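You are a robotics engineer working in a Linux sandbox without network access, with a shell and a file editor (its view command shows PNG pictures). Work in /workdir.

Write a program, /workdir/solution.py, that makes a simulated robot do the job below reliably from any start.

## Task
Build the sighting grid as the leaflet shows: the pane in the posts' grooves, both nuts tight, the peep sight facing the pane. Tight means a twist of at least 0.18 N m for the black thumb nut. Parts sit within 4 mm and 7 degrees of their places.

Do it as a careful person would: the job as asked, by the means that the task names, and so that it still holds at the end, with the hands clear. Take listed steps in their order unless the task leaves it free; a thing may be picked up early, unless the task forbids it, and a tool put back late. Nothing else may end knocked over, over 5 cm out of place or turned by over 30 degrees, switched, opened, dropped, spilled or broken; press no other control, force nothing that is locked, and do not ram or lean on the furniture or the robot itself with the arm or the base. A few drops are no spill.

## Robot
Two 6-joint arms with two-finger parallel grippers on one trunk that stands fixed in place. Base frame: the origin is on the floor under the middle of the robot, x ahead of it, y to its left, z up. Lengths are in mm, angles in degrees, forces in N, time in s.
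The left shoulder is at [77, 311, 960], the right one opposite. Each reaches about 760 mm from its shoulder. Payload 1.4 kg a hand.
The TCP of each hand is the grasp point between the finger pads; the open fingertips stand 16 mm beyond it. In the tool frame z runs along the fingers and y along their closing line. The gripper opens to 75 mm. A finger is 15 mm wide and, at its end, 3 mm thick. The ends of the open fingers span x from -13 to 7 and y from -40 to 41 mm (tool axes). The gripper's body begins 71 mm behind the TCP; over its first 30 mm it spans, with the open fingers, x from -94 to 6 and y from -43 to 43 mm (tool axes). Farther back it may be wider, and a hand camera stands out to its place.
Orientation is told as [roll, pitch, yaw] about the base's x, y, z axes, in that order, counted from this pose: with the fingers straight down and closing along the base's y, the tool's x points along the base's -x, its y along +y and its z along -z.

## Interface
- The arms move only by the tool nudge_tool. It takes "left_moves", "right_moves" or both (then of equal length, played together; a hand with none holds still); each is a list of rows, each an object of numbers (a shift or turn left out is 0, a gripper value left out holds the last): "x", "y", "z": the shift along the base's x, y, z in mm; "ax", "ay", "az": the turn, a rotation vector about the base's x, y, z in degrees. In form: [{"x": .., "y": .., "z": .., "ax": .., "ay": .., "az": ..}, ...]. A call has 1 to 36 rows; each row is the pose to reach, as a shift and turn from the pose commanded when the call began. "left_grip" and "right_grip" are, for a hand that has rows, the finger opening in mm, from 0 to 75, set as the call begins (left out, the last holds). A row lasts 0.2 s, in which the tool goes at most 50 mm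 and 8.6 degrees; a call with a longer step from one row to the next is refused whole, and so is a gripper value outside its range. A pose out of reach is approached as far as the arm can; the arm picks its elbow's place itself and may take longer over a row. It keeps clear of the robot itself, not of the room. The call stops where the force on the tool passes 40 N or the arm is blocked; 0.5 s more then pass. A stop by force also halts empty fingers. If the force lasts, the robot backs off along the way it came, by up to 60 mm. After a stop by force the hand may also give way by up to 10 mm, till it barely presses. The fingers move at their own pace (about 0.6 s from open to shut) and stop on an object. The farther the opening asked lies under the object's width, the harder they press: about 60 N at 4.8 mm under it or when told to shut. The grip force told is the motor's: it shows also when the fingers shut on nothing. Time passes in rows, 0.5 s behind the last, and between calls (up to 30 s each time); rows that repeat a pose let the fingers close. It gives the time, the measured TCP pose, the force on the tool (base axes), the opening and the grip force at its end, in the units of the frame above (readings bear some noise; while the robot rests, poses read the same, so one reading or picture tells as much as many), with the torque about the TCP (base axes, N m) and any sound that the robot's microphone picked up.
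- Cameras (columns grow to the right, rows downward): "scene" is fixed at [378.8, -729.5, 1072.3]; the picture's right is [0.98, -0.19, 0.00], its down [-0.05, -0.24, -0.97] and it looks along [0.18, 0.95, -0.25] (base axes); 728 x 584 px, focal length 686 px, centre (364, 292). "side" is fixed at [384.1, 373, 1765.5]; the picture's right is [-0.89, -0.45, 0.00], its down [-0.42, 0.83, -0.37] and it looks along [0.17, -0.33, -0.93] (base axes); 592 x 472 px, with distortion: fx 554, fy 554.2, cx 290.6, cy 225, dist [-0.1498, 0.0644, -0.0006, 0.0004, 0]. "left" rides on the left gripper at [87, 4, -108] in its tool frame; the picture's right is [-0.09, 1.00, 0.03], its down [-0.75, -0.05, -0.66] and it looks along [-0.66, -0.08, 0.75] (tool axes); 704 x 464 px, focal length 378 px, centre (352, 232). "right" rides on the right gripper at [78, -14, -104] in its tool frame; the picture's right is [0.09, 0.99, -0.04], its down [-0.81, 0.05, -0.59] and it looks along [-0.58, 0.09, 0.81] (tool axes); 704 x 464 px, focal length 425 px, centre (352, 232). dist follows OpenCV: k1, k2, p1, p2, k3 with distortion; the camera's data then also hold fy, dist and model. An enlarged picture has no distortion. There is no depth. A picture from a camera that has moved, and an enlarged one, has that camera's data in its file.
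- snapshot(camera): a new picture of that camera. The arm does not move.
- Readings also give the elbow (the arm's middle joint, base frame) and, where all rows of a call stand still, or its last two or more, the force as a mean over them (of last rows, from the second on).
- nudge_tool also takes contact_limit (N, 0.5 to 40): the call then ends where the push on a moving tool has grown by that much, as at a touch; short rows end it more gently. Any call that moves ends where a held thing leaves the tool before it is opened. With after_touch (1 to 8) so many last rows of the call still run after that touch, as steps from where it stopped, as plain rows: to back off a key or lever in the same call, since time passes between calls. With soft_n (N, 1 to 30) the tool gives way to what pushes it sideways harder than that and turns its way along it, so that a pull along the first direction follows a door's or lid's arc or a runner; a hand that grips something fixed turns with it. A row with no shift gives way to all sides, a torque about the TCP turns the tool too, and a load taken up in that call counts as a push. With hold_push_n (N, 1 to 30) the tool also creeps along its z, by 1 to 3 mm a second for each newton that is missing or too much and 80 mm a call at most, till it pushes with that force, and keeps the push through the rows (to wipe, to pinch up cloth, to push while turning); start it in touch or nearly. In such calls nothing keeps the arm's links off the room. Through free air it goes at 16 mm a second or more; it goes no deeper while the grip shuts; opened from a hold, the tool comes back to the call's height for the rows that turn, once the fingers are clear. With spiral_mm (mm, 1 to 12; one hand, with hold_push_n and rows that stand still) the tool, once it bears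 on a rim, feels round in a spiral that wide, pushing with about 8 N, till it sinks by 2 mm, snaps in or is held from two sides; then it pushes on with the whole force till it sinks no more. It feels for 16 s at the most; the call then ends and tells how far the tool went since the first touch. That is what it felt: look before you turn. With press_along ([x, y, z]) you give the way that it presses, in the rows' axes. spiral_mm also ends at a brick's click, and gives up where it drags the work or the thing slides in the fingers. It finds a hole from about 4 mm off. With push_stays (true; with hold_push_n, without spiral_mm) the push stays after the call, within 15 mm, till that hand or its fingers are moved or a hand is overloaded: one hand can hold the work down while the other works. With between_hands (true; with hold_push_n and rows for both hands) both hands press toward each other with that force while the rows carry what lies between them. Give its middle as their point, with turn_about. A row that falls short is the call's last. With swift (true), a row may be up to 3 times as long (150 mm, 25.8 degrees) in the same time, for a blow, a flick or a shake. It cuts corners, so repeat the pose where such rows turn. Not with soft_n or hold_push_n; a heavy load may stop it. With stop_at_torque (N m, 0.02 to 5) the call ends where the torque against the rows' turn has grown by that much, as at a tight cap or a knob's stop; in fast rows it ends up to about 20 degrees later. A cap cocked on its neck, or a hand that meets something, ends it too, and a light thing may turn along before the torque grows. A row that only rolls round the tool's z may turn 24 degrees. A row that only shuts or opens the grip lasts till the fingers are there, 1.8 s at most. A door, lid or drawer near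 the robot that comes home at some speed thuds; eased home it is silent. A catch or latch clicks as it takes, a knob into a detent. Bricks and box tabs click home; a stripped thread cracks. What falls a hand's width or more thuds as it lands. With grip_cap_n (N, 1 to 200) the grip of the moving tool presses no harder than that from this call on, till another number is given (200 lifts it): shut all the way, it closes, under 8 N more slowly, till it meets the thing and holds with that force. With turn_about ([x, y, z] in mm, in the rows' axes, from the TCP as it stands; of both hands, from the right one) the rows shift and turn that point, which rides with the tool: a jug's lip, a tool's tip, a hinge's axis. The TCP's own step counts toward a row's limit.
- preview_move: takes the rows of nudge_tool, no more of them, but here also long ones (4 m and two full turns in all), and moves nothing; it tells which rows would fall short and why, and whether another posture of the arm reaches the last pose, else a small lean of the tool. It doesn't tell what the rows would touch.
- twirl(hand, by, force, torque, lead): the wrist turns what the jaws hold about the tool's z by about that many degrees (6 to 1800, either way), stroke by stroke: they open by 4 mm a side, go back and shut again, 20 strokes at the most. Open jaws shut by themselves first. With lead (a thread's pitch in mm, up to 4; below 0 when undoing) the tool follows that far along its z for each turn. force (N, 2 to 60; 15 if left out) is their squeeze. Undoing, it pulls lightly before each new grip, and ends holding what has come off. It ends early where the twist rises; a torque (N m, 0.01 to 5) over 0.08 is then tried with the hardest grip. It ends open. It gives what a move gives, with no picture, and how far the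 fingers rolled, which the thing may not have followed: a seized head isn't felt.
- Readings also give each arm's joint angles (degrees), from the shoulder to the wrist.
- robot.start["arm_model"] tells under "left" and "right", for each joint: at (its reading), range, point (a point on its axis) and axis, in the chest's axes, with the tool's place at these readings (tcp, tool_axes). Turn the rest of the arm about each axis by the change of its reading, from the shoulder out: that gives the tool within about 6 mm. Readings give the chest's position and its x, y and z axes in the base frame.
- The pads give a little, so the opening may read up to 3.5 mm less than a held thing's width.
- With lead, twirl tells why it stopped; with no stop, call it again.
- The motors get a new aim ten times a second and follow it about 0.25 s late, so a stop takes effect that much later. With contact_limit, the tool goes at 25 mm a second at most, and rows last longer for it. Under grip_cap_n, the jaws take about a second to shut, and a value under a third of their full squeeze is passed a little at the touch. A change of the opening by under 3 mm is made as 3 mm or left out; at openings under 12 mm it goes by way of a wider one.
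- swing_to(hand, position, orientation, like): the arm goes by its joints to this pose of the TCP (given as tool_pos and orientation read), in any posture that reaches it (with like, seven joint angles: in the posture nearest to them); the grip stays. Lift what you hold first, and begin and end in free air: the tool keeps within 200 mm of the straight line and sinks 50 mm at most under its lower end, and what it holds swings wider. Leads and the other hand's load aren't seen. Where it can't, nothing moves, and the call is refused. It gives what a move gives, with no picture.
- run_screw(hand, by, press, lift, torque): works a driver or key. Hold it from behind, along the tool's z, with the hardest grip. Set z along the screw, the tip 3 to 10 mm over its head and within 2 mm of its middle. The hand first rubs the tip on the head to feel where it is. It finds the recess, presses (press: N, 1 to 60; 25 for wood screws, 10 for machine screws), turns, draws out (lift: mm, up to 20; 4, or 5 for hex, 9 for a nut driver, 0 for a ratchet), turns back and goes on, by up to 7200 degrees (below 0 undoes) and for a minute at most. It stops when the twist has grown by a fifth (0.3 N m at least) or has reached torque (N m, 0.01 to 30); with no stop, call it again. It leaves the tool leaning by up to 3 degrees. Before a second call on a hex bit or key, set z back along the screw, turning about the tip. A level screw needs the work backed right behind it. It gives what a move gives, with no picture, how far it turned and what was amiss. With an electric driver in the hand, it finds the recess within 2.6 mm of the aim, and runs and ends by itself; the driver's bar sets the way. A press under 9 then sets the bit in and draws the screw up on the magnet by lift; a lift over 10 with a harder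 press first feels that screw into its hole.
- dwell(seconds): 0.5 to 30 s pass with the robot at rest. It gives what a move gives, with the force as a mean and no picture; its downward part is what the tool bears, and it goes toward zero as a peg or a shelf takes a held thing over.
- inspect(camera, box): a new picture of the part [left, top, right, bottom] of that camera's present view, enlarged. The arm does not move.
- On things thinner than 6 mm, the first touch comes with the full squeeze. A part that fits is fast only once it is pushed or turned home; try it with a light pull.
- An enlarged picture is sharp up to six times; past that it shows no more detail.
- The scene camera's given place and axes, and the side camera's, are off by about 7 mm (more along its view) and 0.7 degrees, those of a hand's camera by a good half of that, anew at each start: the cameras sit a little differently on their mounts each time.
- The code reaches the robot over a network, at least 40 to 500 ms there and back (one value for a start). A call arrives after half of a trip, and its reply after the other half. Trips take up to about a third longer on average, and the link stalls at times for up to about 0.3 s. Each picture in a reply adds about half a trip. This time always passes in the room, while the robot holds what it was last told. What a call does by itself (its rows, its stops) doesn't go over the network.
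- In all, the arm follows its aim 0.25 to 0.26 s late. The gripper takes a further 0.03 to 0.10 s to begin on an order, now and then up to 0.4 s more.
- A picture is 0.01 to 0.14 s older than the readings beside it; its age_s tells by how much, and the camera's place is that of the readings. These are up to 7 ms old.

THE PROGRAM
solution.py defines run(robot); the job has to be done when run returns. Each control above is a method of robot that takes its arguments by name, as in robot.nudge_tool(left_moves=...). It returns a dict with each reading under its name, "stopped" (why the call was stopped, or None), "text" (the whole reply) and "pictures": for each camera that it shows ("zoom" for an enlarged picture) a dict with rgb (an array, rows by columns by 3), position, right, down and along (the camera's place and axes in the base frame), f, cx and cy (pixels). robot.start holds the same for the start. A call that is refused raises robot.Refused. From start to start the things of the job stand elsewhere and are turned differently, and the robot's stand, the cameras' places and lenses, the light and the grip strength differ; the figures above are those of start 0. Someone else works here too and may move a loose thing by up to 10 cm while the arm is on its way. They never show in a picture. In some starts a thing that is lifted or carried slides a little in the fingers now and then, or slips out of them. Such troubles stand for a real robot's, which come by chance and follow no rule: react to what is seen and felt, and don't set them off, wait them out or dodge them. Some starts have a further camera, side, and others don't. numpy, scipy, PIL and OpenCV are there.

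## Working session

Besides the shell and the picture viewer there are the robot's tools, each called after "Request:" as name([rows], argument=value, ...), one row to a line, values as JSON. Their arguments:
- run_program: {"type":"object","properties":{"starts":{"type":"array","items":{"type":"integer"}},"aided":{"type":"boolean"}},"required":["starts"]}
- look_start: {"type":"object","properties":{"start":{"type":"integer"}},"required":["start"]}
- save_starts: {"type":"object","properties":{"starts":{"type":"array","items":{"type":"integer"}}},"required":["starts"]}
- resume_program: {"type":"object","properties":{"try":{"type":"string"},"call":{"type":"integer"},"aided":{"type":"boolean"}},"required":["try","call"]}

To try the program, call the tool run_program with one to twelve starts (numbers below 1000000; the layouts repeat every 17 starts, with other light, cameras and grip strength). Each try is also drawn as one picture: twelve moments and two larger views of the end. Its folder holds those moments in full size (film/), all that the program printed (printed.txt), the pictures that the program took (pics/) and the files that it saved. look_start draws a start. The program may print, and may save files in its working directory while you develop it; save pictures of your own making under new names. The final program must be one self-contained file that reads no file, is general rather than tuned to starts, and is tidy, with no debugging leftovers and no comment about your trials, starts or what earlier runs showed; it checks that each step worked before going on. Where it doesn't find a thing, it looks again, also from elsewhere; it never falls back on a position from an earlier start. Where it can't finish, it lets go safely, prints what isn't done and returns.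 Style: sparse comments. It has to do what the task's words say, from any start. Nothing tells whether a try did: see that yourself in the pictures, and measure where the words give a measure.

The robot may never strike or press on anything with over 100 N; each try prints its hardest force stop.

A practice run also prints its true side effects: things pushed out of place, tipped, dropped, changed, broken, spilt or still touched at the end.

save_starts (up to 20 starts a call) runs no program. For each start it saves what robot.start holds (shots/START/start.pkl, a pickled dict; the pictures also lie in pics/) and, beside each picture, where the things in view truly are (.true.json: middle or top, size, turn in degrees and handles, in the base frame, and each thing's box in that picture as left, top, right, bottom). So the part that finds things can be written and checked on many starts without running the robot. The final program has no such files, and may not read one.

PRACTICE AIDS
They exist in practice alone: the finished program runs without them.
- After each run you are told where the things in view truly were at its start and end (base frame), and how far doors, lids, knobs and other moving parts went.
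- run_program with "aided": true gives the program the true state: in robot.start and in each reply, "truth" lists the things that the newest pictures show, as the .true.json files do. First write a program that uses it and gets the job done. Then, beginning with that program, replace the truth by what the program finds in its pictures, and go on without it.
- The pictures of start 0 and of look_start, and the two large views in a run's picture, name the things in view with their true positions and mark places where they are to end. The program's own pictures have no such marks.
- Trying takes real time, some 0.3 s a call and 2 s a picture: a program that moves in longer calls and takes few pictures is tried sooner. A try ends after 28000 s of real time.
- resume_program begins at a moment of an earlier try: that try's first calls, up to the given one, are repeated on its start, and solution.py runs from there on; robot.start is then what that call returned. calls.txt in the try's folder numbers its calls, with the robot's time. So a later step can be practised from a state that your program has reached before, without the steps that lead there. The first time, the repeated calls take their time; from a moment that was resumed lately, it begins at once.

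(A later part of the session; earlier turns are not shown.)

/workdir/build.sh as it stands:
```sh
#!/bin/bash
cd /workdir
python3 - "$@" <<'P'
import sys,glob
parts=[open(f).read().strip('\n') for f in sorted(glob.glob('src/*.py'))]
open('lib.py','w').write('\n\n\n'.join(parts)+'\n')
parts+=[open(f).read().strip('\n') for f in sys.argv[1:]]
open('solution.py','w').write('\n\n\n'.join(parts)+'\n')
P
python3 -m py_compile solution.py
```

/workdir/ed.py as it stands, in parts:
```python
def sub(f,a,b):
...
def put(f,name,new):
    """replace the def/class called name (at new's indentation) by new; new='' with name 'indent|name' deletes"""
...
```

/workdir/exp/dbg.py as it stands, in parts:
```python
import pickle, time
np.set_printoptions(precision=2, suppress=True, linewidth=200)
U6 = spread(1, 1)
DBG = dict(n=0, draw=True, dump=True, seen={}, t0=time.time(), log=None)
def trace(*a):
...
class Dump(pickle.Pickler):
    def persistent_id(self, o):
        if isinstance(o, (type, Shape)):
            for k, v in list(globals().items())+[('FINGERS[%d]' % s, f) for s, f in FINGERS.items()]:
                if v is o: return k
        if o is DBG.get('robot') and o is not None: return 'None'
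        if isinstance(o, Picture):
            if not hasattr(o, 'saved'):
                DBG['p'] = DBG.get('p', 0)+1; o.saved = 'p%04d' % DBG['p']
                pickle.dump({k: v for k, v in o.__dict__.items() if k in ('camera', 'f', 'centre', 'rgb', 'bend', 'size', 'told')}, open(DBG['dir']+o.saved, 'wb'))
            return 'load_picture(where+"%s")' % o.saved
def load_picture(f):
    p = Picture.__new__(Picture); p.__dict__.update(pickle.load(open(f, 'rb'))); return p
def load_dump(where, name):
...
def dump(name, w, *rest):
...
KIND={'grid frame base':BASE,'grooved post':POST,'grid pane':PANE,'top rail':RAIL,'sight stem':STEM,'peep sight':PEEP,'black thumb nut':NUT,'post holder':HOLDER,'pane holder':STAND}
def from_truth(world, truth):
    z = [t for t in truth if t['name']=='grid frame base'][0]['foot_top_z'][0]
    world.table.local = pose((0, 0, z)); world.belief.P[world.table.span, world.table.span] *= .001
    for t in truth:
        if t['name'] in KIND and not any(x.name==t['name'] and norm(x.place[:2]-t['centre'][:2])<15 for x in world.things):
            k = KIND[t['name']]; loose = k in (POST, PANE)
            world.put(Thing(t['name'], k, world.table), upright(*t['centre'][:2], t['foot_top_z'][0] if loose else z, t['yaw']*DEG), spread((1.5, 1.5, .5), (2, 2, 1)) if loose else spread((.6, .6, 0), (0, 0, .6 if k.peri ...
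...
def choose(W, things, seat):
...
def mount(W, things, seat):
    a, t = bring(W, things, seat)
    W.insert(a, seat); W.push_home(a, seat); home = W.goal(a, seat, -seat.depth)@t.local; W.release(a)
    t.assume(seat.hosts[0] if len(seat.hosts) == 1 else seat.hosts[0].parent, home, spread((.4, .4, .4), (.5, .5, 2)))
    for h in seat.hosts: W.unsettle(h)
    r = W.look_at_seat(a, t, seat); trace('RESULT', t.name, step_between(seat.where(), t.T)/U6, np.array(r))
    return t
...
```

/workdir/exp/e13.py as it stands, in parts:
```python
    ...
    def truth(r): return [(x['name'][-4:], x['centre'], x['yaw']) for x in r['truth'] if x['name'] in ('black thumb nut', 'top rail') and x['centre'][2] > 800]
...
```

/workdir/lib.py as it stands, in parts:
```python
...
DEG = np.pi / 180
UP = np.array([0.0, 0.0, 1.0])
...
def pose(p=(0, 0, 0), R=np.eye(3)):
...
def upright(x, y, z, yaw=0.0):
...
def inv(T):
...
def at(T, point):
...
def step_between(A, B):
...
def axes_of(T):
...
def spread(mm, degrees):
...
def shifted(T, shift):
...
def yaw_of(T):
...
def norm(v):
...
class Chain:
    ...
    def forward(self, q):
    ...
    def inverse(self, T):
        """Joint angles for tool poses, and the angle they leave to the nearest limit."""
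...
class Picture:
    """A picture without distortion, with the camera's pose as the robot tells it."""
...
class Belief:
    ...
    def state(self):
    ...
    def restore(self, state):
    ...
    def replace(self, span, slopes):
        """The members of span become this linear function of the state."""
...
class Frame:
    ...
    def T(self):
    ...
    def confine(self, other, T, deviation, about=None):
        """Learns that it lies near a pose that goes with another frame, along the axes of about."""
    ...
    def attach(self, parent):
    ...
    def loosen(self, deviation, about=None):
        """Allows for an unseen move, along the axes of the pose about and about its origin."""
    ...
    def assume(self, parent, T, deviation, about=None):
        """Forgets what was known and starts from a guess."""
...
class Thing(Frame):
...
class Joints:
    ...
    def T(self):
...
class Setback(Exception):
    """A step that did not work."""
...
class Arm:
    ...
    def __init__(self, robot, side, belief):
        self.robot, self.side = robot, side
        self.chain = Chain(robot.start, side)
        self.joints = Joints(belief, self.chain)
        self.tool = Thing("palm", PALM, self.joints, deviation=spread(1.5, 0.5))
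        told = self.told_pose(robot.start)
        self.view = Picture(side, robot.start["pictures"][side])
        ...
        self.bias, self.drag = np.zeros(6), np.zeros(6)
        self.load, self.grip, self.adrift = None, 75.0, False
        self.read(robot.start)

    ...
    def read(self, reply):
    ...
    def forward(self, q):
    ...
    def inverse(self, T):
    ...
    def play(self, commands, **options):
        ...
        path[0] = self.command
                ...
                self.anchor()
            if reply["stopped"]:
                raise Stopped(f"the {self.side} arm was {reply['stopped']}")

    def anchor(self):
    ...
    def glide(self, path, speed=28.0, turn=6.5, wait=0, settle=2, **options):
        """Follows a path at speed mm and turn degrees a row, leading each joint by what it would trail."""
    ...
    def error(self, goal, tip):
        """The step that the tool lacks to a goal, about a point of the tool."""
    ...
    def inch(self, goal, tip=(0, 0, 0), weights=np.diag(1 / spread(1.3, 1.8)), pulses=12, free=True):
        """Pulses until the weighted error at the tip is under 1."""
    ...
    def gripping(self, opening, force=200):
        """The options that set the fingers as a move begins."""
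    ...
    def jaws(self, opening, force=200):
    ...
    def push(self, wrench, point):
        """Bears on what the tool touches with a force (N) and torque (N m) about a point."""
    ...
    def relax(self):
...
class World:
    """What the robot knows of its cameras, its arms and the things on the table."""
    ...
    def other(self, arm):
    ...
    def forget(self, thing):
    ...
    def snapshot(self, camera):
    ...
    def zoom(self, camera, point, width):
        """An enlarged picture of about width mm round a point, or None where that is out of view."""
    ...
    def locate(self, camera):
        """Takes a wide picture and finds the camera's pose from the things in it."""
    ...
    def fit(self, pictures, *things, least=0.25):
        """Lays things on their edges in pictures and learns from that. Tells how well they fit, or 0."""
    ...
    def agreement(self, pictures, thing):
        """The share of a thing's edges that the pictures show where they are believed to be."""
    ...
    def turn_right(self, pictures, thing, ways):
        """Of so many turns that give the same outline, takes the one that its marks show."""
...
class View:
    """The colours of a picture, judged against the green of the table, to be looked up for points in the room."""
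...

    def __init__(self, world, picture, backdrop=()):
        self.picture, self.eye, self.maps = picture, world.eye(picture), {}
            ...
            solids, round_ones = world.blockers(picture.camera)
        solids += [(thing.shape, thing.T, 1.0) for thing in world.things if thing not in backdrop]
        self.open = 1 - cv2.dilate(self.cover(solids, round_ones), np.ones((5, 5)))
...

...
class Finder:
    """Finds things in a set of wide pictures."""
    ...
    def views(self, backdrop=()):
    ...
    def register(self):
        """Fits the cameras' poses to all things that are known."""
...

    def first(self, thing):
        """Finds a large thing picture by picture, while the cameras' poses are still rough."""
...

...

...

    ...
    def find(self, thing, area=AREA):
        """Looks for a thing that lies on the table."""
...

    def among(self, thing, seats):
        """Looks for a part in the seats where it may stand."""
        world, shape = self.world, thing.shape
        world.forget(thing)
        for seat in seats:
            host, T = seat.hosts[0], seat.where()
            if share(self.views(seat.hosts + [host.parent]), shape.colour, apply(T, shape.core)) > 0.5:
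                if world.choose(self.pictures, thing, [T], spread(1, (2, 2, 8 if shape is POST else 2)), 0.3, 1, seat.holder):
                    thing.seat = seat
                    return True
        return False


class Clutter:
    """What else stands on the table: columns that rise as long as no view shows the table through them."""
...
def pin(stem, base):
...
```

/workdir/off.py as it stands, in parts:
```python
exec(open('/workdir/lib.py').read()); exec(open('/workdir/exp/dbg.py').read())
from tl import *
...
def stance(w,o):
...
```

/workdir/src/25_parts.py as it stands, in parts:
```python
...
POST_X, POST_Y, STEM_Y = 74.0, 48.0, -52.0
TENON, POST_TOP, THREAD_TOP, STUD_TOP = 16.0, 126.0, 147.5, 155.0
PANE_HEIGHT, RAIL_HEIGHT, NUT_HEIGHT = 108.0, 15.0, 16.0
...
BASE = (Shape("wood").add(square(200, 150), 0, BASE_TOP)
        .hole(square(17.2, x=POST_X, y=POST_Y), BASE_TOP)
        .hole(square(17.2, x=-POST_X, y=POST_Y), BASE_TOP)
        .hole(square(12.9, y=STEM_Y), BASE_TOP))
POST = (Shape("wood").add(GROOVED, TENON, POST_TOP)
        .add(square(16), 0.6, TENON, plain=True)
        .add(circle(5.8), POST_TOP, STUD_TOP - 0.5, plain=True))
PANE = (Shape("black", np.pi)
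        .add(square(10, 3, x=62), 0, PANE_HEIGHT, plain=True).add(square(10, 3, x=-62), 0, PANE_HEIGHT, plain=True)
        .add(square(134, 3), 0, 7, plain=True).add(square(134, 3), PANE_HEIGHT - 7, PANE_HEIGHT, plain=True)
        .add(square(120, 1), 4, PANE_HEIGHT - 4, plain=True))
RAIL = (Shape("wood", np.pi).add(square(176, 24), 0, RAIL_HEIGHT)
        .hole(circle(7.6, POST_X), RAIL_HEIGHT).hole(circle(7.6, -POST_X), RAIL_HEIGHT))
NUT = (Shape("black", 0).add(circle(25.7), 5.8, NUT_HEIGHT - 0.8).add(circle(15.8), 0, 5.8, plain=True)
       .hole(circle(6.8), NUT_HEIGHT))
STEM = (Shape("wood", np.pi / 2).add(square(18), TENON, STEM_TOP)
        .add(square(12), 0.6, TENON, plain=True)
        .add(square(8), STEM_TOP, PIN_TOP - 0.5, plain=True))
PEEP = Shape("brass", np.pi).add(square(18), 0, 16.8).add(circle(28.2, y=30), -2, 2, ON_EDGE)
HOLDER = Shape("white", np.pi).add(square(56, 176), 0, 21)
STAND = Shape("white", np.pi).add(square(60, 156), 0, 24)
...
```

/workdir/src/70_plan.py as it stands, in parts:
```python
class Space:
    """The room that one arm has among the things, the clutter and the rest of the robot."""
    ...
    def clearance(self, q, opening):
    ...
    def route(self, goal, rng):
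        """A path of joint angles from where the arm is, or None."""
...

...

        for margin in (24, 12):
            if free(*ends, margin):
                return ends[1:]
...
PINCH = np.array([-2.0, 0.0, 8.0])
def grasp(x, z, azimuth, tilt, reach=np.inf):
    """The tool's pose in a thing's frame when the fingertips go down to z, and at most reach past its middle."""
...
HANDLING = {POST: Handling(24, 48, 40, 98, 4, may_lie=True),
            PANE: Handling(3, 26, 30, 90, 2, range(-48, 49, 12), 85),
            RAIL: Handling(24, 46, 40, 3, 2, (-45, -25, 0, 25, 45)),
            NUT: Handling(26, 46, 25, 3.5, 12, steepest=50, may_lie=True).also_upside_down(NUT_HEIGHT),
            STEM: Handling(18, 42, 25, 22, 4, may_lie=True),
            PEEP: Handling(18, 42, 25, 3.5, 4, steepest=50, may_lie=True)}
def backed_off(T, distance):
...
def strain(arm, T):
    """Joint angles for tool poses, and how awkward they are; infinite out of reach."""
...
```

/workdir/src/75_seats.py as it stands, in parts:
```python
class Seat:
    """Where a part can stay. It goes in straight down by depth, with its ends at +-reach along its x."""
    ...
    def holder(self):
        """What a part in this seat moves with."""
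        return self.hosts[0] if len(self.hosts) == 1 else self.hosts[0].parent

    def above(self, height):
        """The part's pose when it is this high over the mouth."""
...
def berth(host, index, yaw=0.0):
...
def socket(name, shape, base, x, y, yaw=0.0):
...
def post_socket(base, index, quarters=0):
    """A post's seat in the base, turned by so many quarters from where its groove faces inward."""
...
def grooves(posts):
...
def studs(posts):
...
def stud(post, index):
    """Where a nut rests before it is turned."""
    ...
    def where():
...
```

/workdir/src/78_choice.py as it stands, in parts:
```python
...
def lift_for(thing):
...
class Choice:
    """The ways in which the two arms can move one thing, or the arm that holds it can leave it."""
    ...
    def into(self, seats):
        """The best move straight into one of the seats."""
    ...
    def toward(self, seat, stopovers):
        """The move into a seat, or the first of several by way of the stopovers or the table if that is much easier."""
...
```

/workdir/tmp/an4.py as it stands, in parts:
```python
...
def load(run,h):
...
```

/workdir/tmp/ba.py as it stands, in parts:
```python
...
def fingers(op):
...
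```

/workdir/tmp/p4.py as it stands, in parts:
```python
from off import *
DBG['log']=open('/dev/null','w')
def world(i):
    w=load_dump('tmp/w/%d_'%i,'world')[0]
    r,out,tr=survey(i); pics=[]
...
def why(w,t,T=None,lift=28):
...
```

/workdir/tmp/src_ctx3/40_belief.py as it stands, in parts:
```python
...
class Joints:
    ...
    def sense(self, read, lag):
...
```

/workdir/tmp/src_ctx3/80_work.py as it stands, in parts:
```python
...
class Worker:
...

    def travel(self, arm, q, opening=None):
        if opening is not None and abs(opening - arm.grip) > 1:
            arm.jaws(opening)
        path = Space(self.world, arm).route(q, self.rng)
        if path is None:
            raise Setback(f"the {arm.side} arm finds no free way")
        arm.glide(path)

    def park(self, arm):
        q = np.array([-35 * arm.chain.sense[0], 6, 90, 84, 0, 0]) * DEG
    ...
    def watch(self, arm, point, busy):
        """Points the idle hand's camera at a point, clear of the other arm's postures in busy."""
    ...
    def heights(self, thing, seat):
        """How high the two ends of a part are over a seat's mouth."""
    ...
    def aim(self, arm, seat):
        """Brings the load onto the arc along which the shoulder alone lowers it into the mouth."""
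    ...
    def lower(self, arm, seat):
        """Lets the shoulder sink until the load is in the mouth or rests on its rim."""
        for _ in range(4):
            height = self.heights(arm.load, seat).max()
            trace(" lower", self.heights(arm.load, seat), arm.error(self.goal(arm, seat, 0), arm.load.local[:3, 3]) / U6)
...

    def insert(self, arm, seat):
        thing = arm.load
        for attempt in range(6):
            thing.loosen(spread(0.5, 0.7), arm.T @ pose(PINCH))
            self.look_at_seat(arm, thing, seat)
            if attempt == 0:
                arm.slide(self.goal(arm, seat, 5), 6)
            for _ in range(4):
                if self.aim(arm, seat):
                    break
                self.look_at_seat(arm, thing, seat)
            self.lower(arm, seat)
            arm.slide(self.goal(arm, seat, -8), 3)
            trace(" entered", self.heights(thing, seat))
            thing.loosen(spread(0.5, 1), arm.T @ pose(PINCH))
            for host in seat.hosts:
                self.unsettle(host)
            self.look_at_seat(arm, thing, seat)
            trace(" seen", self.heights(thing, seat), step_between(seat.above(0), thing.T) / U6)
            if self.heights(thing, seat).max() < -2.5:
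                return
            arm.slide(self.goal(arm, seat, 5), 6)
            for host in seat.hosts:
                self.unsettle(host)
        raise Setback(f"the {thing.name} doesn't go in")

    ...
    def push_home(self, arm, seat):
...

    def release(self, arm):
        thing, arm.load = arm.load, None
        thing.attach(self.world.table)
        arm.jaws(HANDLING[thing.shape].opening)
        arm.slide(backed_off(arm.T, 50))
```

```bash
cd /workdir && python3 - <<'E'
from ed import *
sub('75','''        """What a part in this seat moves with."""
        return self.hosts[0] if len(self.hosts) == 1 else self.hosts[0].parent''','''        """What a part in this seat moves with, or None."""
        return self.hosts[0].parent if len(self.hosts) > 1 else next(iter(self.hosts), None)''')
sub('50','''            if reply["stopped"]:
                raise Stopped''','''            if reply["stopped"]:
                self.lost = self.lost or "left the tool" in reply["stopped"]
                raise Stopped''')
sub('50','self.load, self.grip, self.adrift = None, 75.0, False','self.load, self.lost, self.grip, self.adrift = None, False, 75.0, False')
put('80','heights','')
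s=open('src/80_work.py').read().replace('self.heights(arm.load, seat)','seat.heights(arm.load)').replace('self.heights(thing, seat)','seat.heights(thing)'); open('src/80_work.py','w').write(s)
put('80','travel','''
    def travel(self, arm, q, opening=None):
        if opening is not None and abs(opening - arm.grip) > 1:
            arm.jaws(opening)
        path = Space(self.world, arm).route(q, self.rng)
        if path is None:
            raise Setback(f"the {arm.side} arm finds no free way")
        arm.glide(path)
''')
sub('70','''        for margin in (24, 12):
''','''        for margin in (24, 12) if at_ends[1] > -4 else ():
''')
put('80','pick','''
    def approach(self, arm, thing, G):
        """Brings the open fingers round a thing, making sure that it is still there."""
        world = self.world
        self.travel(arm, arm.inverse(backed_off(thing.T @ G, 50))[0], HANDLING[thing.shape].opening)
        picture = world.locate(arm.side)
        world.fit([picture], *arm.fingers.values())
        self.expect([picture], thing)
        arm.slide(backed_off(thing.T @ G, 22))
        arm.slide(backed_off(thing.T @ G, 1))
        self.expect([world.snapshot(arm.side)], thing)
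        goal = thing.T @ G
        arm.inch(goal, PINCH, axes_of(goal).T / spread((2, 1, 2), 2)[:, None], 6)
        trace("at grasp", axes_of(goal).T @ arm.error(goal, PINCH) / U6)

    def expect(self, pictures, thing):
        if self.world.fit(pictures, thing) < 0.3:
            raise Setback(f"the {thing.name} is not where it was")

    def pick(self, move):
        arm, thing, how = move.arm, move.thing, HANDLING[move.thing.shape]
        self.approach(arm, thing, move.grip @ move.lean)
        arm.jaws(0, how.force)
        trace("opening", arm.opening, arm.reply[arm.side + "_gripper_force"])
        if not -4 < arm.opening - how.width < 2.5:
            raise Setback(f"the fingers missed the {thing.name}")
        thing.attach(arm.tool)
        arm.load, arm.lost = thing, False
        arm.slide(shifted(arm.T, lift_for(thing) * UP), 8)
        thing.loosen(spread((1.5, 2, 1.5), (6, 2.5, 4)), arm.T @ pose(PINCH))
        thing.confine(arm.tool, arm.T @ inv(move.grip), spread((9, 0.3, 9), (0.6, 9, 0.6)), arm.T @ pose(PINCH))
        self.see_load(arm, [self.world.snapshot(arm.side)])
        trace("in hand", step_between(pose(PINCH), thing.local @ move.grip @ pose(PINCH)) / U6, arm.opening)

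    def see_load(self, arm, pictures):
        """Finds how the fingers hold their load, which may have slid."""
        world, thing = self.world, arm.load
        before, best = world.belief.state(), (0.2, None)
        for slide, doubt in ((0.5, 0), (4, 0.08), (9, 0.08)):
            thing.loosen(spread((slide, 0.3, slide), (0.7, 1.5 * slide, 0.7)), arm.T @ pose(PINCH))
            world.fit(pictures, thing)
            score = world.agreement(pictures, thing) - doubt
            trace(" load", slide, round(score, 2))
            if score > best[0]:
                best = score, world.belief.state()
            world.belief.restore(before)
            if score > 0.6:
                break
        if not best[1]:
            raise Setback(f"the {thing.name} isn't seen in the fingers")
        world.belief.restore(best[1])
''')
put('80','look_at_seat','''
    def pictures_of(self, arm, seat):
        """Looks at a seat's mouth with all cameras, and fits what the seat is in."""
        world, mouth = self.world, seat.above(5)
        spots = [at(mouth, (x, 0, 0)) for x in ((-seat.reach, seat.reach) if seat.reach > 30 else (0,))]
        pictures = [world.snapshot(arm.side)]
        pictures += [world.zoom(camera, mouth[:3, 3], 70 + 1.6 * seat.reach) for camera in world.fixed]
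        pictures += [world.zoom(world.other(arm).side, spot, 80) for spot in spots]
        pictures = [picture for picture in pictures if picture]
        for host in seat.hosts:
            self.expect(pictures, host)
        return pictures
''')
put('80','insert','''
    def insert(self, arm, seat):
        thing = arm.load
        self.world.locate(arm.side)
        for attempt in range(5):
            self.see_load(arm, self.pictures_of(arm, seat))
            if attempt == 0:
                arm.slide(self.goal(arm, seat, 5), 6)
            for _ in range(4):
                if self.aim(arm, seat):
                    break
                self.see_load(arm, self.pictures_of(arm, seat))
            self.lower(arm, seat)
            arm.slide(self.goal(arm, seat, -8), 3)
            trace(" entered", seat.heights(thing))
            self.unsettle(*seat.hosts)
            self.see_load(arm, self.pictures_of(arm, seat))
            trace(" seen", seat.heights(thing), step_between(self.goal(arm, seat, 0) @ thing.local, thing.T) / U6)
            if seat.heights(thing).max() < -2.5:
                return
            arm.slide(self.goal(arm, seat, 5), 6)
            self.unsettle(*seat.hosts)
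        raise Setback(f"the {thing.name} doesn't go {seat.name}")
''')
put('80','unsettle','''
    def unsettle(self, *things):
        """Allows for what a touch may have done to things."""
        for thing in things:
            if thing.parent is self.world.table:
                thing.loosen(spread((1, 1, 0), (0, 0, 0.5)))
            else:
                thing.loosen(spread((0.3, 0.3, 0.1), (0.8, 0.8, 1.5)))
                self.unsettle(thing.parent)
''')
put('80','release','''
    def release(self, arm):
        thing, arm.load = arm.load, None
        thing.attach(self.world.table)
        arm.jaws(HANDLING[thing.shape].opening)
        arm.slide(backed_off(arm.T, 50))

    def deliver(self, move):
        """Takes the load to its seat, lets go and checks that it is home."""
        world, arm, thing, seat = self.world, move.arm, move.thing, move.seat
        self.travel(arm, arm.inverse(move.above(18) @ inv(thing.local))[0])
        if seat.hosts:
            self.insert(arm, seat)
        else:
            self.see_load(arm, [world.locate(arm.side)])
        thing.seat = seat if seat.hosts else None
        self.push_home(arm, seat)
        home = self.goal(arm, seat, -seat.depth) @ thing.local
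        poses = [home, shifted(home, thing.place - home[:3, 3])]
        self.release(arm)
        thing.assume(seat.holder or world.table, home, np.zeros(6))
        self.unsettle(*seat.hosts)
        deviation = spread(0.5, (0.6, 0.6, 2)) if seat.hosts else spread((3, 3, 0), (0, 0, 4))
        if not world.choose(self.pictures_of(arm, seat), thing, poses, deviation, 0.3, 0.55, seat.holder):
            raise Setback(f"the {thing.name} isn't seen {seat.name}")
        trace("RESULT", thing.name, step_between(home, thing.T) / U6, seat.heights(thing) + seat.depth)
        if seat.hosts and seat.heights(thing).max() > 2.5 - seat.depth:
            thing.seat = Seat("stuck " + seat.name, seat.shape, seat.hosts, seat.where, seat.depth)
            raise Setback(f"the {thing.name} is {thing.seat.name}")

    def carry(self, move):
        arm, taken, left = move.arm, move.thing.T @ move.grip, move.above(-move.seat.depth) @ move.grip
        trace("=====", move.thing.name, move.seat.name, arm.side, round(move.cost, 1), "tilt", int(np.arctan2(-left[2, 0], -left[2, 2]) / DEG), "clock", arm.reply["clock"])
        busy = np.array([taken, backed_off(taken, 50), left, move.above(20) @ move.grip, backed_off(left, 50)])
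        self.watch(self.world.other(arm), move.above(0)[:3, 3], arm.inverse(busy)[0])
        self.pick(move)
        self.deliver(move)
''')
open('src/85_screw.py','w').write('''class Screwing:
    """Runs a thumb nut down its stud in strokes of a tilted hand, and tightens it."""

    STEP = 5 * DEG
    SEATED = POST_TOP + RAIL_HEIGHT - STUD_TOP

    def __init__(self, worker, nut):
        self.worker, self.world, self.nut, self.post = worker, worker.world, nut, nut.seat.hosts[0]
        ways = [self.stroke(arm, tilt * DEG) for arm in self.world.arms for tilt in range(0, 51, 5)]
        _, self.arm, self.grasps = max(ways, key=lambda way: way[0])
        if len(self.grasps) < 6:
            raise Setback(f"no hand has room to turn the {nut.name}")

    def stroke(self, arm, tilt):
        """The best unbroken clockwise run of grasps with this tilt, and its merit."""
        grasps = np.array([grasp(0, 4.5, -azimuth, tilt) for azimuth in np.arange(0, 3.5 * np.pi, self.STEP)])
        q, cost = strain(arm, shifted(self.nut.T, np.outer((2, -7), UP))[:, None] @ grasps)
        space, cost = Space(self.world, arm, [self.nut, self.post], True), cost.max(0)
        cost[space.clearance(q[1], 48) < 1.5] = np.inf
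        best = 0.0, arm, []
        for limit in (1.8, 2.4, 3.5, 6):
            runs, count = ndimage.label(cost < limit)
            for run in (grasps[runs == k + 1][1:-1] for k in range(count)):
                best = max(best, (len(run) * np.cos(tilt / 1.5) / (2 + limit), arm, run), key=lambda way: way[0])
        return best

    def path(self, rise):
        return self.arm.inverse(upright(*self.nut.place + rise * UP, yaw_of(self.nut.T)) @ self.grasps)[0]

    @property
    def gap(self):
        return self.nut.seat.heights(self.nut)[0] - self.SEATED

    def look(self):
        self.nut.loosen(spread((0.1, 0.1, 0.6), (0.2, 0.2, 0)))
        self.worker.unsettle(self.post)
        pictures = [self.world.snapshot(self.arm.side)]
        self.world.fit(pictures, self.nut, self.post, *(thing for thing in self.world.things if thing.shape in (RAIL, BASE)))
        if self.world.agreement(pictures, self.nut) < 0.2:
            raise Setback(f"the {self.nut.name} is not where it was")

    def turn(self):
        """Makes one stroke, and tells whether the twist rose."""
        try:
            self.arm.glide(self.path(-0.5)[1:], turn=7.5, wait=5, settle=0, stop_at_torque=0.15, **self.arm.gripping(0, 20))
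        except Stopped:
            return True
        return False

    def go_back(self, first):
        path = self.path(1)
        here = norm(path - self.arm.q).argmin()
        way = path[np.linspace(here, first, abs(here - first) + 1).round().astype(int)]
        self.arm.glide(way, 40, 13, wait=3, settle=1, swift=True, **self.arm.gripping(48))
        self.look()

    def tighten(self):
        """Twists the nut firmly, and tells whether it stood up to that."""
        arm, steady = self.arm, 0
        arm.jaws(0, 50)
        if abs(arm.opening - HANDLING[NUT].width + 1.5) > 3:
            raise Setback(f"the fingers missed the {self.nut.name}")
        for _ in range(14):
            before = arm.T
            arm.push(np.array([0, 0, -7, 0, 0, -0.45]), self.nut.middle)
            twist, turned = arm.reply[arm.side + "_ft_torque"][2], -step_between(before, arm.T)[5]
            trace(" twist", twist, round(turned / DEG, 1))
            steady = steady + 1 if twist > 0.25 and turned < 0.4 * DEG else 0
            if steady == 2:
                break
        arm.relax()
        return steady == 2

    def run(self):
        worker, arm = self.worker, self.arm
        trace("===== screw", arm.side, "tilt", int(np.arccos(-self.grasps[0][2, 2]) / DEG + .5), "arc", len(self.grasps) * 5, "clock", arm.reply["clock"])
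        worker.park(self.world.other(arm))
        worker.travel(arm, self.path(30)[0], 48)
        self.world.locate(arm.side)
        arm.slide(arm.forward(self.path(0)[0]))
        for _ in range(int(10 * 2 * np.pi / (self.STEP * (len(self.grasps) - 1)))):
            resisted = self.turn()
            trace(" stroke", resisted, round(self.gap, 1), arm.opening, arm.reply[arm.side + "_ft_torque"])
            if self.gap < (2.5 if resisted else 0.3):
                self.go_back(len(self.grasps) // 3)
                if self.tighten():
                    arm.jaws(48)
                    arm.slide(backed_off(arm.T, 50))
                    return
            self.go_back(0)
        raise Setback(f"the {self.nut.name} doesn't get tight")
''')
open('src/90_job.py','w').write('''TOUR = np.array([(30, 5, 90, 70, -15, -5), (40, -5, 90, 80, 0, 55), (30, 20, 78, 85, 0, 0),
                 (20, 5, 90, 70, -15, -80), (-15, 0, 95, 80, -10, -60), (-25, -5, 95, 70, 0, -100)]) * DEG
PARTS = (("post", POST), ("post", POST), ("pane", PANE), ("rail", RAIL), ("nut", NUT), ("nut", NUT),
         ("stem", STEM), ("peep sight", PEEP))


class Job(Worker):
    """Follows the leaflet, and takes stock anew whenever a step goes wrong."""

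    def __init__(self, robot):
        super().__init__(robot)
        self.base, self.holder, self.stand, *self.parts = (
            Thing(name, shape, self.world.table)
            for name, shape in (("base", BASE), ("post holder", HOLDER), ("pane holder", STAND), *PARTS))
        self.failed, self.tight, self.move = [], [], None

    def occupant(self, seat):
        return next((part for part in self.world.things if part.seat and part.seat.name == seat.name), None)

    def seats(self):
        """The seats in the leaflet's order. Each may be asked for once those before it are filled."""
        sockets = [post_socket(self.base, index) for index in (0, 1)]
        yield from sockets
        posts = [self.occupant(seat) for seat in sockets]
        yield from (grooves(posts), studs(posts), stud(posts[0], 0), stud(posts[1], 1))
        foot = socket("in the base", STEM, self.base, 0, STEM_Y)
        yield foot
        yield pin(self.occupant(foot), self.base)

    def free_berths(self, shape):
        berths = [berth(host, index) for host in self.world.things for index in range(len(host.shape.berths))]
        return [seat for seat in berths if seat.shape is shape and not self.occupant(seat)]

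    def tour(self, variation):
        """Takes pictures of the whole table."""
        world = self.world
        for arm in world.arms:
            with contextlib.suppress(Setback):
                self.park(arm)
        pictures = [world.snapshot(camera) for camera in world.fixed]
        for arm in world.arms:
            for stop in TOUR + variation * DEG * self.rng.uniform((-15, 0, -15, -25, -20, -20), (15, 15, 0, 0, 20, 20), TOUR.shape):
                with contextlib.suppress(Setback):
                    self.travel(arm, stop * arm.chain.sense[[0, 1, 1, 1, 0, 0]], 75)
                    pictures.append(world.snapshot(arm.side))
        return pictures

    def survey(self):
        """Finds everything that is not where it was believed to be."""
        world, everything = self.world, [self.base, self.stand, self.holder, *self.parts]
        for variation in (0, 1, 1):
            finder, start = Finder(world, self.tour(variation)), world.belief.state()
            if world.things:
                finder.register()
            elif not finder.first(self.base):
                continue
            for thing in [thing for thing in world.things if not finder.confirms(thing)]:
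                world.forget(thing)
            for group in (everything[:7], everything[7:]):
                lost = [thing for thing in group if thing not in world.things]
                if [thing for thing in lost if self.search(finder, thing)]:
                    finder.start_afresh(start)
            world.clutter = Clutter(world, finder.views())
            trace("SURVEY", [thing.name for thing in everything if thing not in world.things], truth_check(world))
            if all(thing in world.things for thing in everything):
                return

    def search(self, finder, thing):
        world = self.world
        seats = [thing.seat] + [move.seat for move in self.failed[-1:] if move.thing is thing] + self.free_berths(thing.shape)
        seats = [seat for seat in seats if seat and seat.hosts and all(host in world.things for host in seat.hosts)]
        if finder.among(thing, seats):
            if thing.seat.hosts[0] is self.holder:
                world.turn_right(finder.pictures, thing, 4)
        elif thing.shape.rests and finder.find(thing):
            thing.seat = None
            if thing is self.base:
                world.turn_right(finder.pictures, thing, 2)
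        return thing in world.things

    def in_the_way(self):
        """A move that takes a loose part from where the finished frame would shut it in, or None."""
        frame = self.base.T, np.array([-88, 36, 0]), np.array([88, 60, 165])
        for part in self.parts:
            if part in self.world.things and not part.seat:
                now = Choice(self.world, part, self.failed)
                if Choice(self.world, part, self.failed, [frame]).taking.min() > now.taking.min() + 1:
                    move = now.into(now.spots(part.shape.rests[:1]))
                    if move:
                        return move
        return None

    def move_toward(self, seat):
        placed = [self.occupant(earlier) for earlier in itertools.takewhile(lambda s: s.name != seat.name, self.seats())]
        choices = [Choice(self.world, part, self.failed) for part in self.world.things
                   if part.shape is seat.shape and part not in placed]
        moves = [choice.into([seat]) for choice in choices]
        if not any(move and move.cost < 5 for move in moves):
            stopovers = [post_socket(self.base, len(placed), quarters) for quarters in (1, 2, 3) if seat.shape is POST]
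            moves = [choice.toward(seat, stopovers) for choice in choices]
        if not any(moves):
            raise Setback(f"the part that goes {seat.name} is {'out of reach' if choices else 'not found'}")
        return min(filter(None, moves), key=lambda move: move.cost)

    def advance(self):
        """Does the next thing that has to be done, and tells whether there was one."""
        if self.base not in self.world.things:
            raise Setback("the base is not found")
        for number, seat in enumerate(self.seats()):
            part = self.occupant(seat)
            if not part:
                self.move = (number == 0 and self.in_the_way()) or self.move_toward(seat)
                self.carry(self.move)
                self.move = None
                return True
            if part.shape is NUT and part not in self.tight:
                Screwing(self, part).run()
                self.tight.append(part)
                return True
        return False

    def free_hands(self):
        """Puts down what a hand holds, and backs the hands off the work."""
        for arm in self.world.arms:
            thing = arm.load
            if thing and not arm.lost and arm.opening > HANDLING[thing.shape].width - 5:
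                with contextlib.suppress(Setback):
                    arm.slide(shifted(arm.T, 20 * UP), 8)
                    choice = Choice(self.world, thing)
                    move = choice.into(self.free_berths(thing.shape)) or choice.into(choice.spots(thing.shape.rests))
                    if move:
                        self.deliver(move)
            if arm.load:
                arm.load = None
                thing.attach(self.world.table)
                self.world.forget(thing)
            with contextlib.suppress(Setback):
                if arm.grip < 20:
                    arm.jaws(min(arm.opening + 22, 75))
                if Space(self.world, arm).clearance(arm.q[None], arm.opening)[0] < 15:
                    arm.slide(backed_off(arm.T, 50))

    def build(self):
        for arm in self.world.arms:
            self.world.fit([arm.view], *arm.fingers.values())
        for _ in range(SETBACKS):
            try:
                self.survey()
                if not self.advance():
                    return True
                while self.advance():
                    pass
            except Setback as setback:
                print(f"Setback: {setback}")
                trace("SETBACK", setback)
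                self.failed += filter(None, [self.move])
                self.move = None
                self.free_hands()
        return False


SETBACKS = 4


def run(robot):
    job = Job(robot)
    print("Done" if job.build() else "Not done", job.world.arms[1].reply["clock"])
''')
sub('65','''    def first(self, thing):''','''    def confirms(self, thing):
        score = self.world.agreement(self.pictures, thing)
        trace("confirm", thing.name, round(score, 2))
        return score > 0.25

    def start_afresh(self, state):
        """Counts the pictures just once, from the belief before them and the things' present places."""
        world = self.world
        places = [(thing, thing.parent, thing.local) for thing in world.things]
        world.belief.restore(state)
        for thing, parent, local in places:
            on_table = parent is world.table
            world.put(thing, parent.T @ local, spread((1.5, 1.5, 0), (0, 0, 0.7)) if on_table else spread((0.7, 0.7, 0.4), (1, 1, 2)), parent)
        self.register()

    def first(self, thing):''')
E
python3 - <<'E'
import re
s=open('/workdir/exp/dbg.py').read()
s=s[:s.index('def from_truth')]+'''def truth_check(world):
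    tr = DBG.get('truth'); B = [t for t in world.things if t.shape is BASE]
    if not tr or not B: return ''
    x = [x for x in tr if KIND.get(x['name']) is BASE][-1]; M = upright(*x['centre'], x['yaw']*DEG)@inv(upright(*B[0].middle, yaw_of(B[0].T)))
    return 'base %d/%d ' % (norm(B[0].middle-x['centre']), yaw_of(M)/DEG)+' '.join('%.0f' % min([norm(at(M, t.middle)-x['centre']) for x in tr if KIND.get(x['name']) is t.shape]+[999]) for t in world.things)
def _snapshot(world, camera):
    r = world.robot.snapshot(camera=camera)
    for x in r.get('truth', ()):
        tr = DBG.setdefault('truth', [])
        if x['name'] in KIND and not any(y['name'] == x['name'] and norm(np.subtract(x['centre'], y['centre'])) < 1.5 for y in tr):
            tr.append(x); print(DBG['n'], r['clock'] if 'clock' in r else '', x['name'], x['centre'], x['yaw'], x['tilt'], file=open('truth.txt', 'a'))
    return Picture(camera, r['pictures'][camera], world.stances)
World.snapshot = _snapshot
def _advance(job, f=Job.advance):
    DBG['step'] = DBG.get('step', 0)+1; trace('STEP', DBG['step'], 'clock', max(a.reply['clock'] for a in job.world.arms)); dump('step%d' % DBG['step'], job.world, job); return f(job)
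def _free(job, f=Job.free_hands):
    DBG['free'] = DBG.get('free', 0)+1; trace('FREE', DBG['free'], 'clock', max(a.reply['clock'] for a in job.world.arms)); dump('free%d' % DBG['free'], job.world, job); return f(job)
Job.advance, Job.free_hands = _advance, _free
def resumed(robot, where, name):
    w, job = load_dump(where+'dump/', name); w.robot = robot
    for a in w.arms: a.robot = robot
    return job
'''
s=s.replace('''        if isinstance(o, Picture):
''','''        if isinstance(o, Clutter):
            if not hasattr(o, 'saved') or not os.path.exists(DBG['dir']+o.saved):
                o.saved = 'c%04d' % DBG['n']; pickle.dump(o.__dict__, open(DBG['dir']+o.saved, 'wb'))
            return 'load_clutter(where+"%s")' % o.saved
        if isinstance(o, Picture):
''').replace("if not hasattr(o, 'saved'):\n                DBG['p']","if not hasattr(o, 'saved'):\n                DBG['p']").replace("'size', 'told')","'size', 'told', 'stances')").replace('import pickle, time','import pickle, time, os, types').replace('''def load_picture(f):''','''    def reducer_override(self, o):
        if isinstance(o, types.FunctionType) and '<locals>' in o.__qualname__:
            return Closure, (o.__qualname__.split('.')[0], dict(zip(o.__code__.co_freevars, (c.cell_contents for c in o.__closure__))))
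        return NotImplemented
class Closure:
    def __new__(cls, outer, cells):
        code = [c for c in globals()[outer].__code__.co_consts if isinstance(c, types.CodeType)][0]
        return types.FunctionType(code, globals(), None, None, tuple(types.CellType(cells[k]) for k in code.co_freevars))
def load_clutter(f):
    p = Clutter.__new__(Clutter); p.__dict__.update(pickle.load(open(f, 'rb'))); return p
def load_picture(f):''')
open('/workdir/exp/dbg.py','w').write(s)
E
cd /workdir; python3 --version
./build.sh exp/dbg.py && echo ok
```

```text
Python 3.13.15
ok
```

```bash
cd /workdir && cat > tmp/p5.py <<'E'
from off import *
DBG['draw']=False; DBG['log']=open('/dev/null','w')
def job_of(i,fresh=False):
    f='tmp/w/%d_'%i
    if fresh or not os.path.exists(f+'job'):
        r,out,tr=survey(i); J=Job(r); w=J.world; w.robot=None; DBG['truth']=tr
        for a in w.arms: a.robot=None; w.fit([a.view],*a.fingers.values())
        def tour(v):
            pics=[]
            for o in out: p=stance(w,o); p.stances=w.stances; pics.append(p)
            return pics
        J.tour=tour; J.survey(); del J.tour; print(i,len(w.things),truth_check(w))
        DBG['dir']=f; DBG['robot']=None
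        with open(f+'job','wb') as h: Dump(h).dump((w,J))
    return load_dump(f,'job')[1]
def sim(J):
    w=J.world; out=[]
    def carry(m):
        Q=m.above(-m.seat.depth); T=Q@m.grip
        out.append('%s%s %.1f%s%d%s'%(m.thing.name[:4],'' if m.seat.hosts and 'wrong' not in m.seat.name else '>',m.cost,m.arm.side[0],np.arctan2(-T[2,0],-T[2,2])/DEG+.5,'L' if m.lean[1,1]<1 else ''))
        w.put(m.thing,Q,np.zeros(6),m.seat.holder); m.thing.seat=m.seat if m.seat.hosts else None
    def run(s): out.append('S%s%d/%d'%(s.arm.side[0],np.arccos(-s.grasps[0][2,2])/DEG+.5,len(s.grasps)*5))
    J.carry=carry; Screwing.run=run
    try:
        while J.advance() and len(out)<20: pass
    except Setback as e: out.append('***'+str(e))
    return ' '.join(out)
E
export OMP_NUM_THREADS=1 OPENBLAS_NUM_THREADS=1; for k in 0 1; do (cat tmp/p5.py; echo "
for i in range($k,17,2): J=job_of(i); t0=time.time(); print(i,sim(J),round(time.time()-t0),flush=True)") | python3 - > tmp/o$k.txt 2>&1 & done; wait; sort -n tmp/o0.txt tmp/o1.txt
```

```text
0 10 base 5/0 0 0 1 1 1 1 1 1 2 1
0 post 2.8l82 ***the part that goes in socket 2 is out of reach 1
1 11 base 3/0 0 2 1 0 1 1 2 2 1 1 1
1 post 0.4l35 post 0.5l45 pane 0.5r40 rail 0.7r40 nut 0.6l50 Sl30/145 nut 0.5r35 Sr10/205 stem 0.4l30 peep 0.6r45 5
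2 10 base 3/0 0 0 1 1 1 1 0 1 1 1
2 post 0.3l50 post 0.5r30 ***the part that goes in the grooves is not found 2
3 9 base 2/0 0 1 1 2 2 1 2 1 1
3 post 0.4l35 post 0.2l45 ***the part that goes in the grooves is not found 1
4 10 base 2/0 0 1 1 1 0 1 1 1 1 1
4 post 2.0r75 post 0.5r55 ***the part that goes in the grooves is not found 1
5 10 base 4/0 0 1 1 2 1 1 1 1 1 2
5 post 0.6l45 post 0.3l40 ***the part that goes in the grooves is not found 1
6 10 base 2/0 0 1 2 2 2 1 2 2 1 2
6 post 0.8l75 post 0.4r50 ***the part that goes in the grooves is not found 1
7 10 base 5/0 0 1 1 1 1 1 1 1 1 1
7 post 0.7l-19 post 0.3r55 ***the part that goes in the grooves is not found 1
8 10 base 8/0 0 1 1 1 0 1 1 1 2 0
8 post 0.3l25 post 0.4l40 ***the part that goes in the grooves is not found 1
9 10 base 7/0 0 1 1 1 1 1 1 1 2 2
9 post 0.3l60 post 0.4r45 ***the part that goes in the grooves is not found 1
10 10 base 3/0 0 1 1 1 1 1 1 1 2 2
10 peep> 1.2r40 post 0.6r55 post 0.6r35 ***the part that goes in the grooves is not found 4
11 10 base 4/0 0 2 1 1 2 3 1 3 3 2
11 nut> 2.0r50 post 0.3l45 post 0.4r70 ***the part that goes in the grooves is not found 6
12 10 base 3/0 0 0 2 2 2 1 1 2 1 2
12 post 0.3r45 post 0.3r30 ***the part that goes in the grooves is not found 2
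13 10 base 3/0 0 1 2 2 2 2 1 2 1 2
13 nut> 1.1l40 post 0.4l40 post 0.8r70 ***the part that goes in the grooves is not found 6
14 10 base 3/0 0 1 2 2 2 1 1 1 2 2
14 post> 3.2l40 post 0.5l45 post 0.4r45 ***the part that goes in the grooves is not found 3
15 10 base 6/0 0 1 1 1 2 1 1 1 1 2
15 post 0.4l35 post 0.9l40 ***the part that goes in the grooves is not found 1
16 10 base 8/0 0 1 1 1 1 1 1 1 1 1
16 post 0.2r30 post 0.3r35 ***the part that goes in the grooves is not found 1
```

```bash
cd /workdir && export OMP_NUM_THREADS=1 OPENBLAS_NUM_THREADS=1; for k in 0 1; do (cat tmp/p5.py; echo "
for i in range($k,17,2):
    J=job_of(i); w=J.world; r,out,tr=survey(i); pics=[]
    for o in out: p=stance(w,o); p.stances=w.stances; pics.append(p)
    F=Finder(w,pics); s=''; miss=[t.name for t in J.parts if t not in w.things]
    for t in J.parts[:3]: w.forget(t)
    for t,host,k in [(J.parts[0],J.holder,k) for k in range(3)]+[(J.parts[2],J.stand,0)]:
        seat=berth(host,k); T=seat.where(); sh=share(F.views(seat.hosts),t.shape.colour,apply(T,t.shape.core)); st=w.belief.state()
        w.put(t,T,spread(1,(2,2,8 if t.shape is POST else 2)),host); w.fit(pics,t); s+=' %.2f/%.2f'%(sh,w.agreement(pics,t)); w.belief.restore(st); w.forget(t)
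    print(i,miss,s,flush=True)") | python3 - > tmp/o$k.txt 2>&1 & done; wait; sort -n tmp/o0.txt tmp/o1.txt
```

```text
0 ['pane']  0.93/0.41 0.93/0.54 0.32/0.06 0.34/0.50
1 []  0.26/0.05 0.92/0.56 0.92/0.60 0.59/0.53
2 ['pane']  0.90/0.54 0.93/0.55 0.29/0.05 0.44/0.56
3 ['pane', 'stem']  0.94/0.59 0.94/0.68 0.26/0.05 0.29/0.60
4 ['pane']  0.36/0.06 0.93/0.50 0.93/0.64 0.37/0.51
5 ['pane']  0.24/0.05 0.91/0.47 0.92/0.52 0.45/0.52
6 ['pane']  0.52/0.08 0.94/0.56 0.94/0.54 0.28/0.58
7 ['pane']  0.31/0.06 0.91/0.57 0.91/0.63 0.47/0.44
8 ['pane']  0.20/0.04 0.92/0.68 0.92/0.57 0.45/0.54
9 ['pane']  0.21/0.07 0.92/0.50 0.90/0.53 0.46/0.50
10 ['pane']  0.93/0.45 0.93/0.54 0.35/0.07 0.48/0.59
11 ['pane']  0.27/0.09 0.93/0.60 0.91/0.57 0.47/0.55
12 ['pane']  0.25/0.06 0.91/0.53 0.91/0.53 0.44/0.57
13 ['pane']  0.26/0.06 0.92/0.52 0.92/0.55 0.46/0.55
14 ['pane']  0.19/0.06 0.92/0.67 0.93/0.71 0.46/0.49
15 ['pane']  0.20/0.05 0.92/0.50 0.91/0.57 0.44/0.49
16 ['pane']  0.24/0.07 0.90/0.53 0.90/0.67 0.36/0.54
```

```bash
cd /workdir && python3 - <<'E'
from ed import *
put('65','among','''
    def among(self, thing, seats):
        """Looks for a part in the seats where it may stand."""
        deviation = spread(1, (2, 2, 8 if thing.shape is POST else 2))
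        for seat in seats:
            if self.world.choose(self.pictures, thing, [seat.where()], deviation, 0.3, 1, seat.holder):
                thing.seat = seat
                return True
        return False
''')
sub('65','def __init__(self, world, picture, backdrop=()):','def __init__(self, world, picture):')
sub('65',' for thing in world.things if thing not in backdrop]',' for thing in world.things]')
put('65','views','''
    def views(self):
        return [View(self.world, picture) for picture in self.pictures]
''')
E
./build.sh exp/dbg.py; export OMP_NUM_THREADS=1 OPENBLAS_NUM_THREADS=1; (cat tmp/p5.py; echo "
DBG['log']=sys.stdout; J=job_of(3,True); print([(t['centre'],t['yaw']) for t in DBG['truth'] if 'stem' in t['name']])") | python3 - | grep -v " fit " | grep -A200 "guess stem" | cut -c1-100 | awk 'NR%8==1 || /\[\(/' | head -70
```

```text
   24 guess stem [354. 528. 770.] 0 10 0.18
   25 guess stem [358. 543. 753.] 90 159 0.22
[([369.0, 355.0, 772.0], 40.0)]
```

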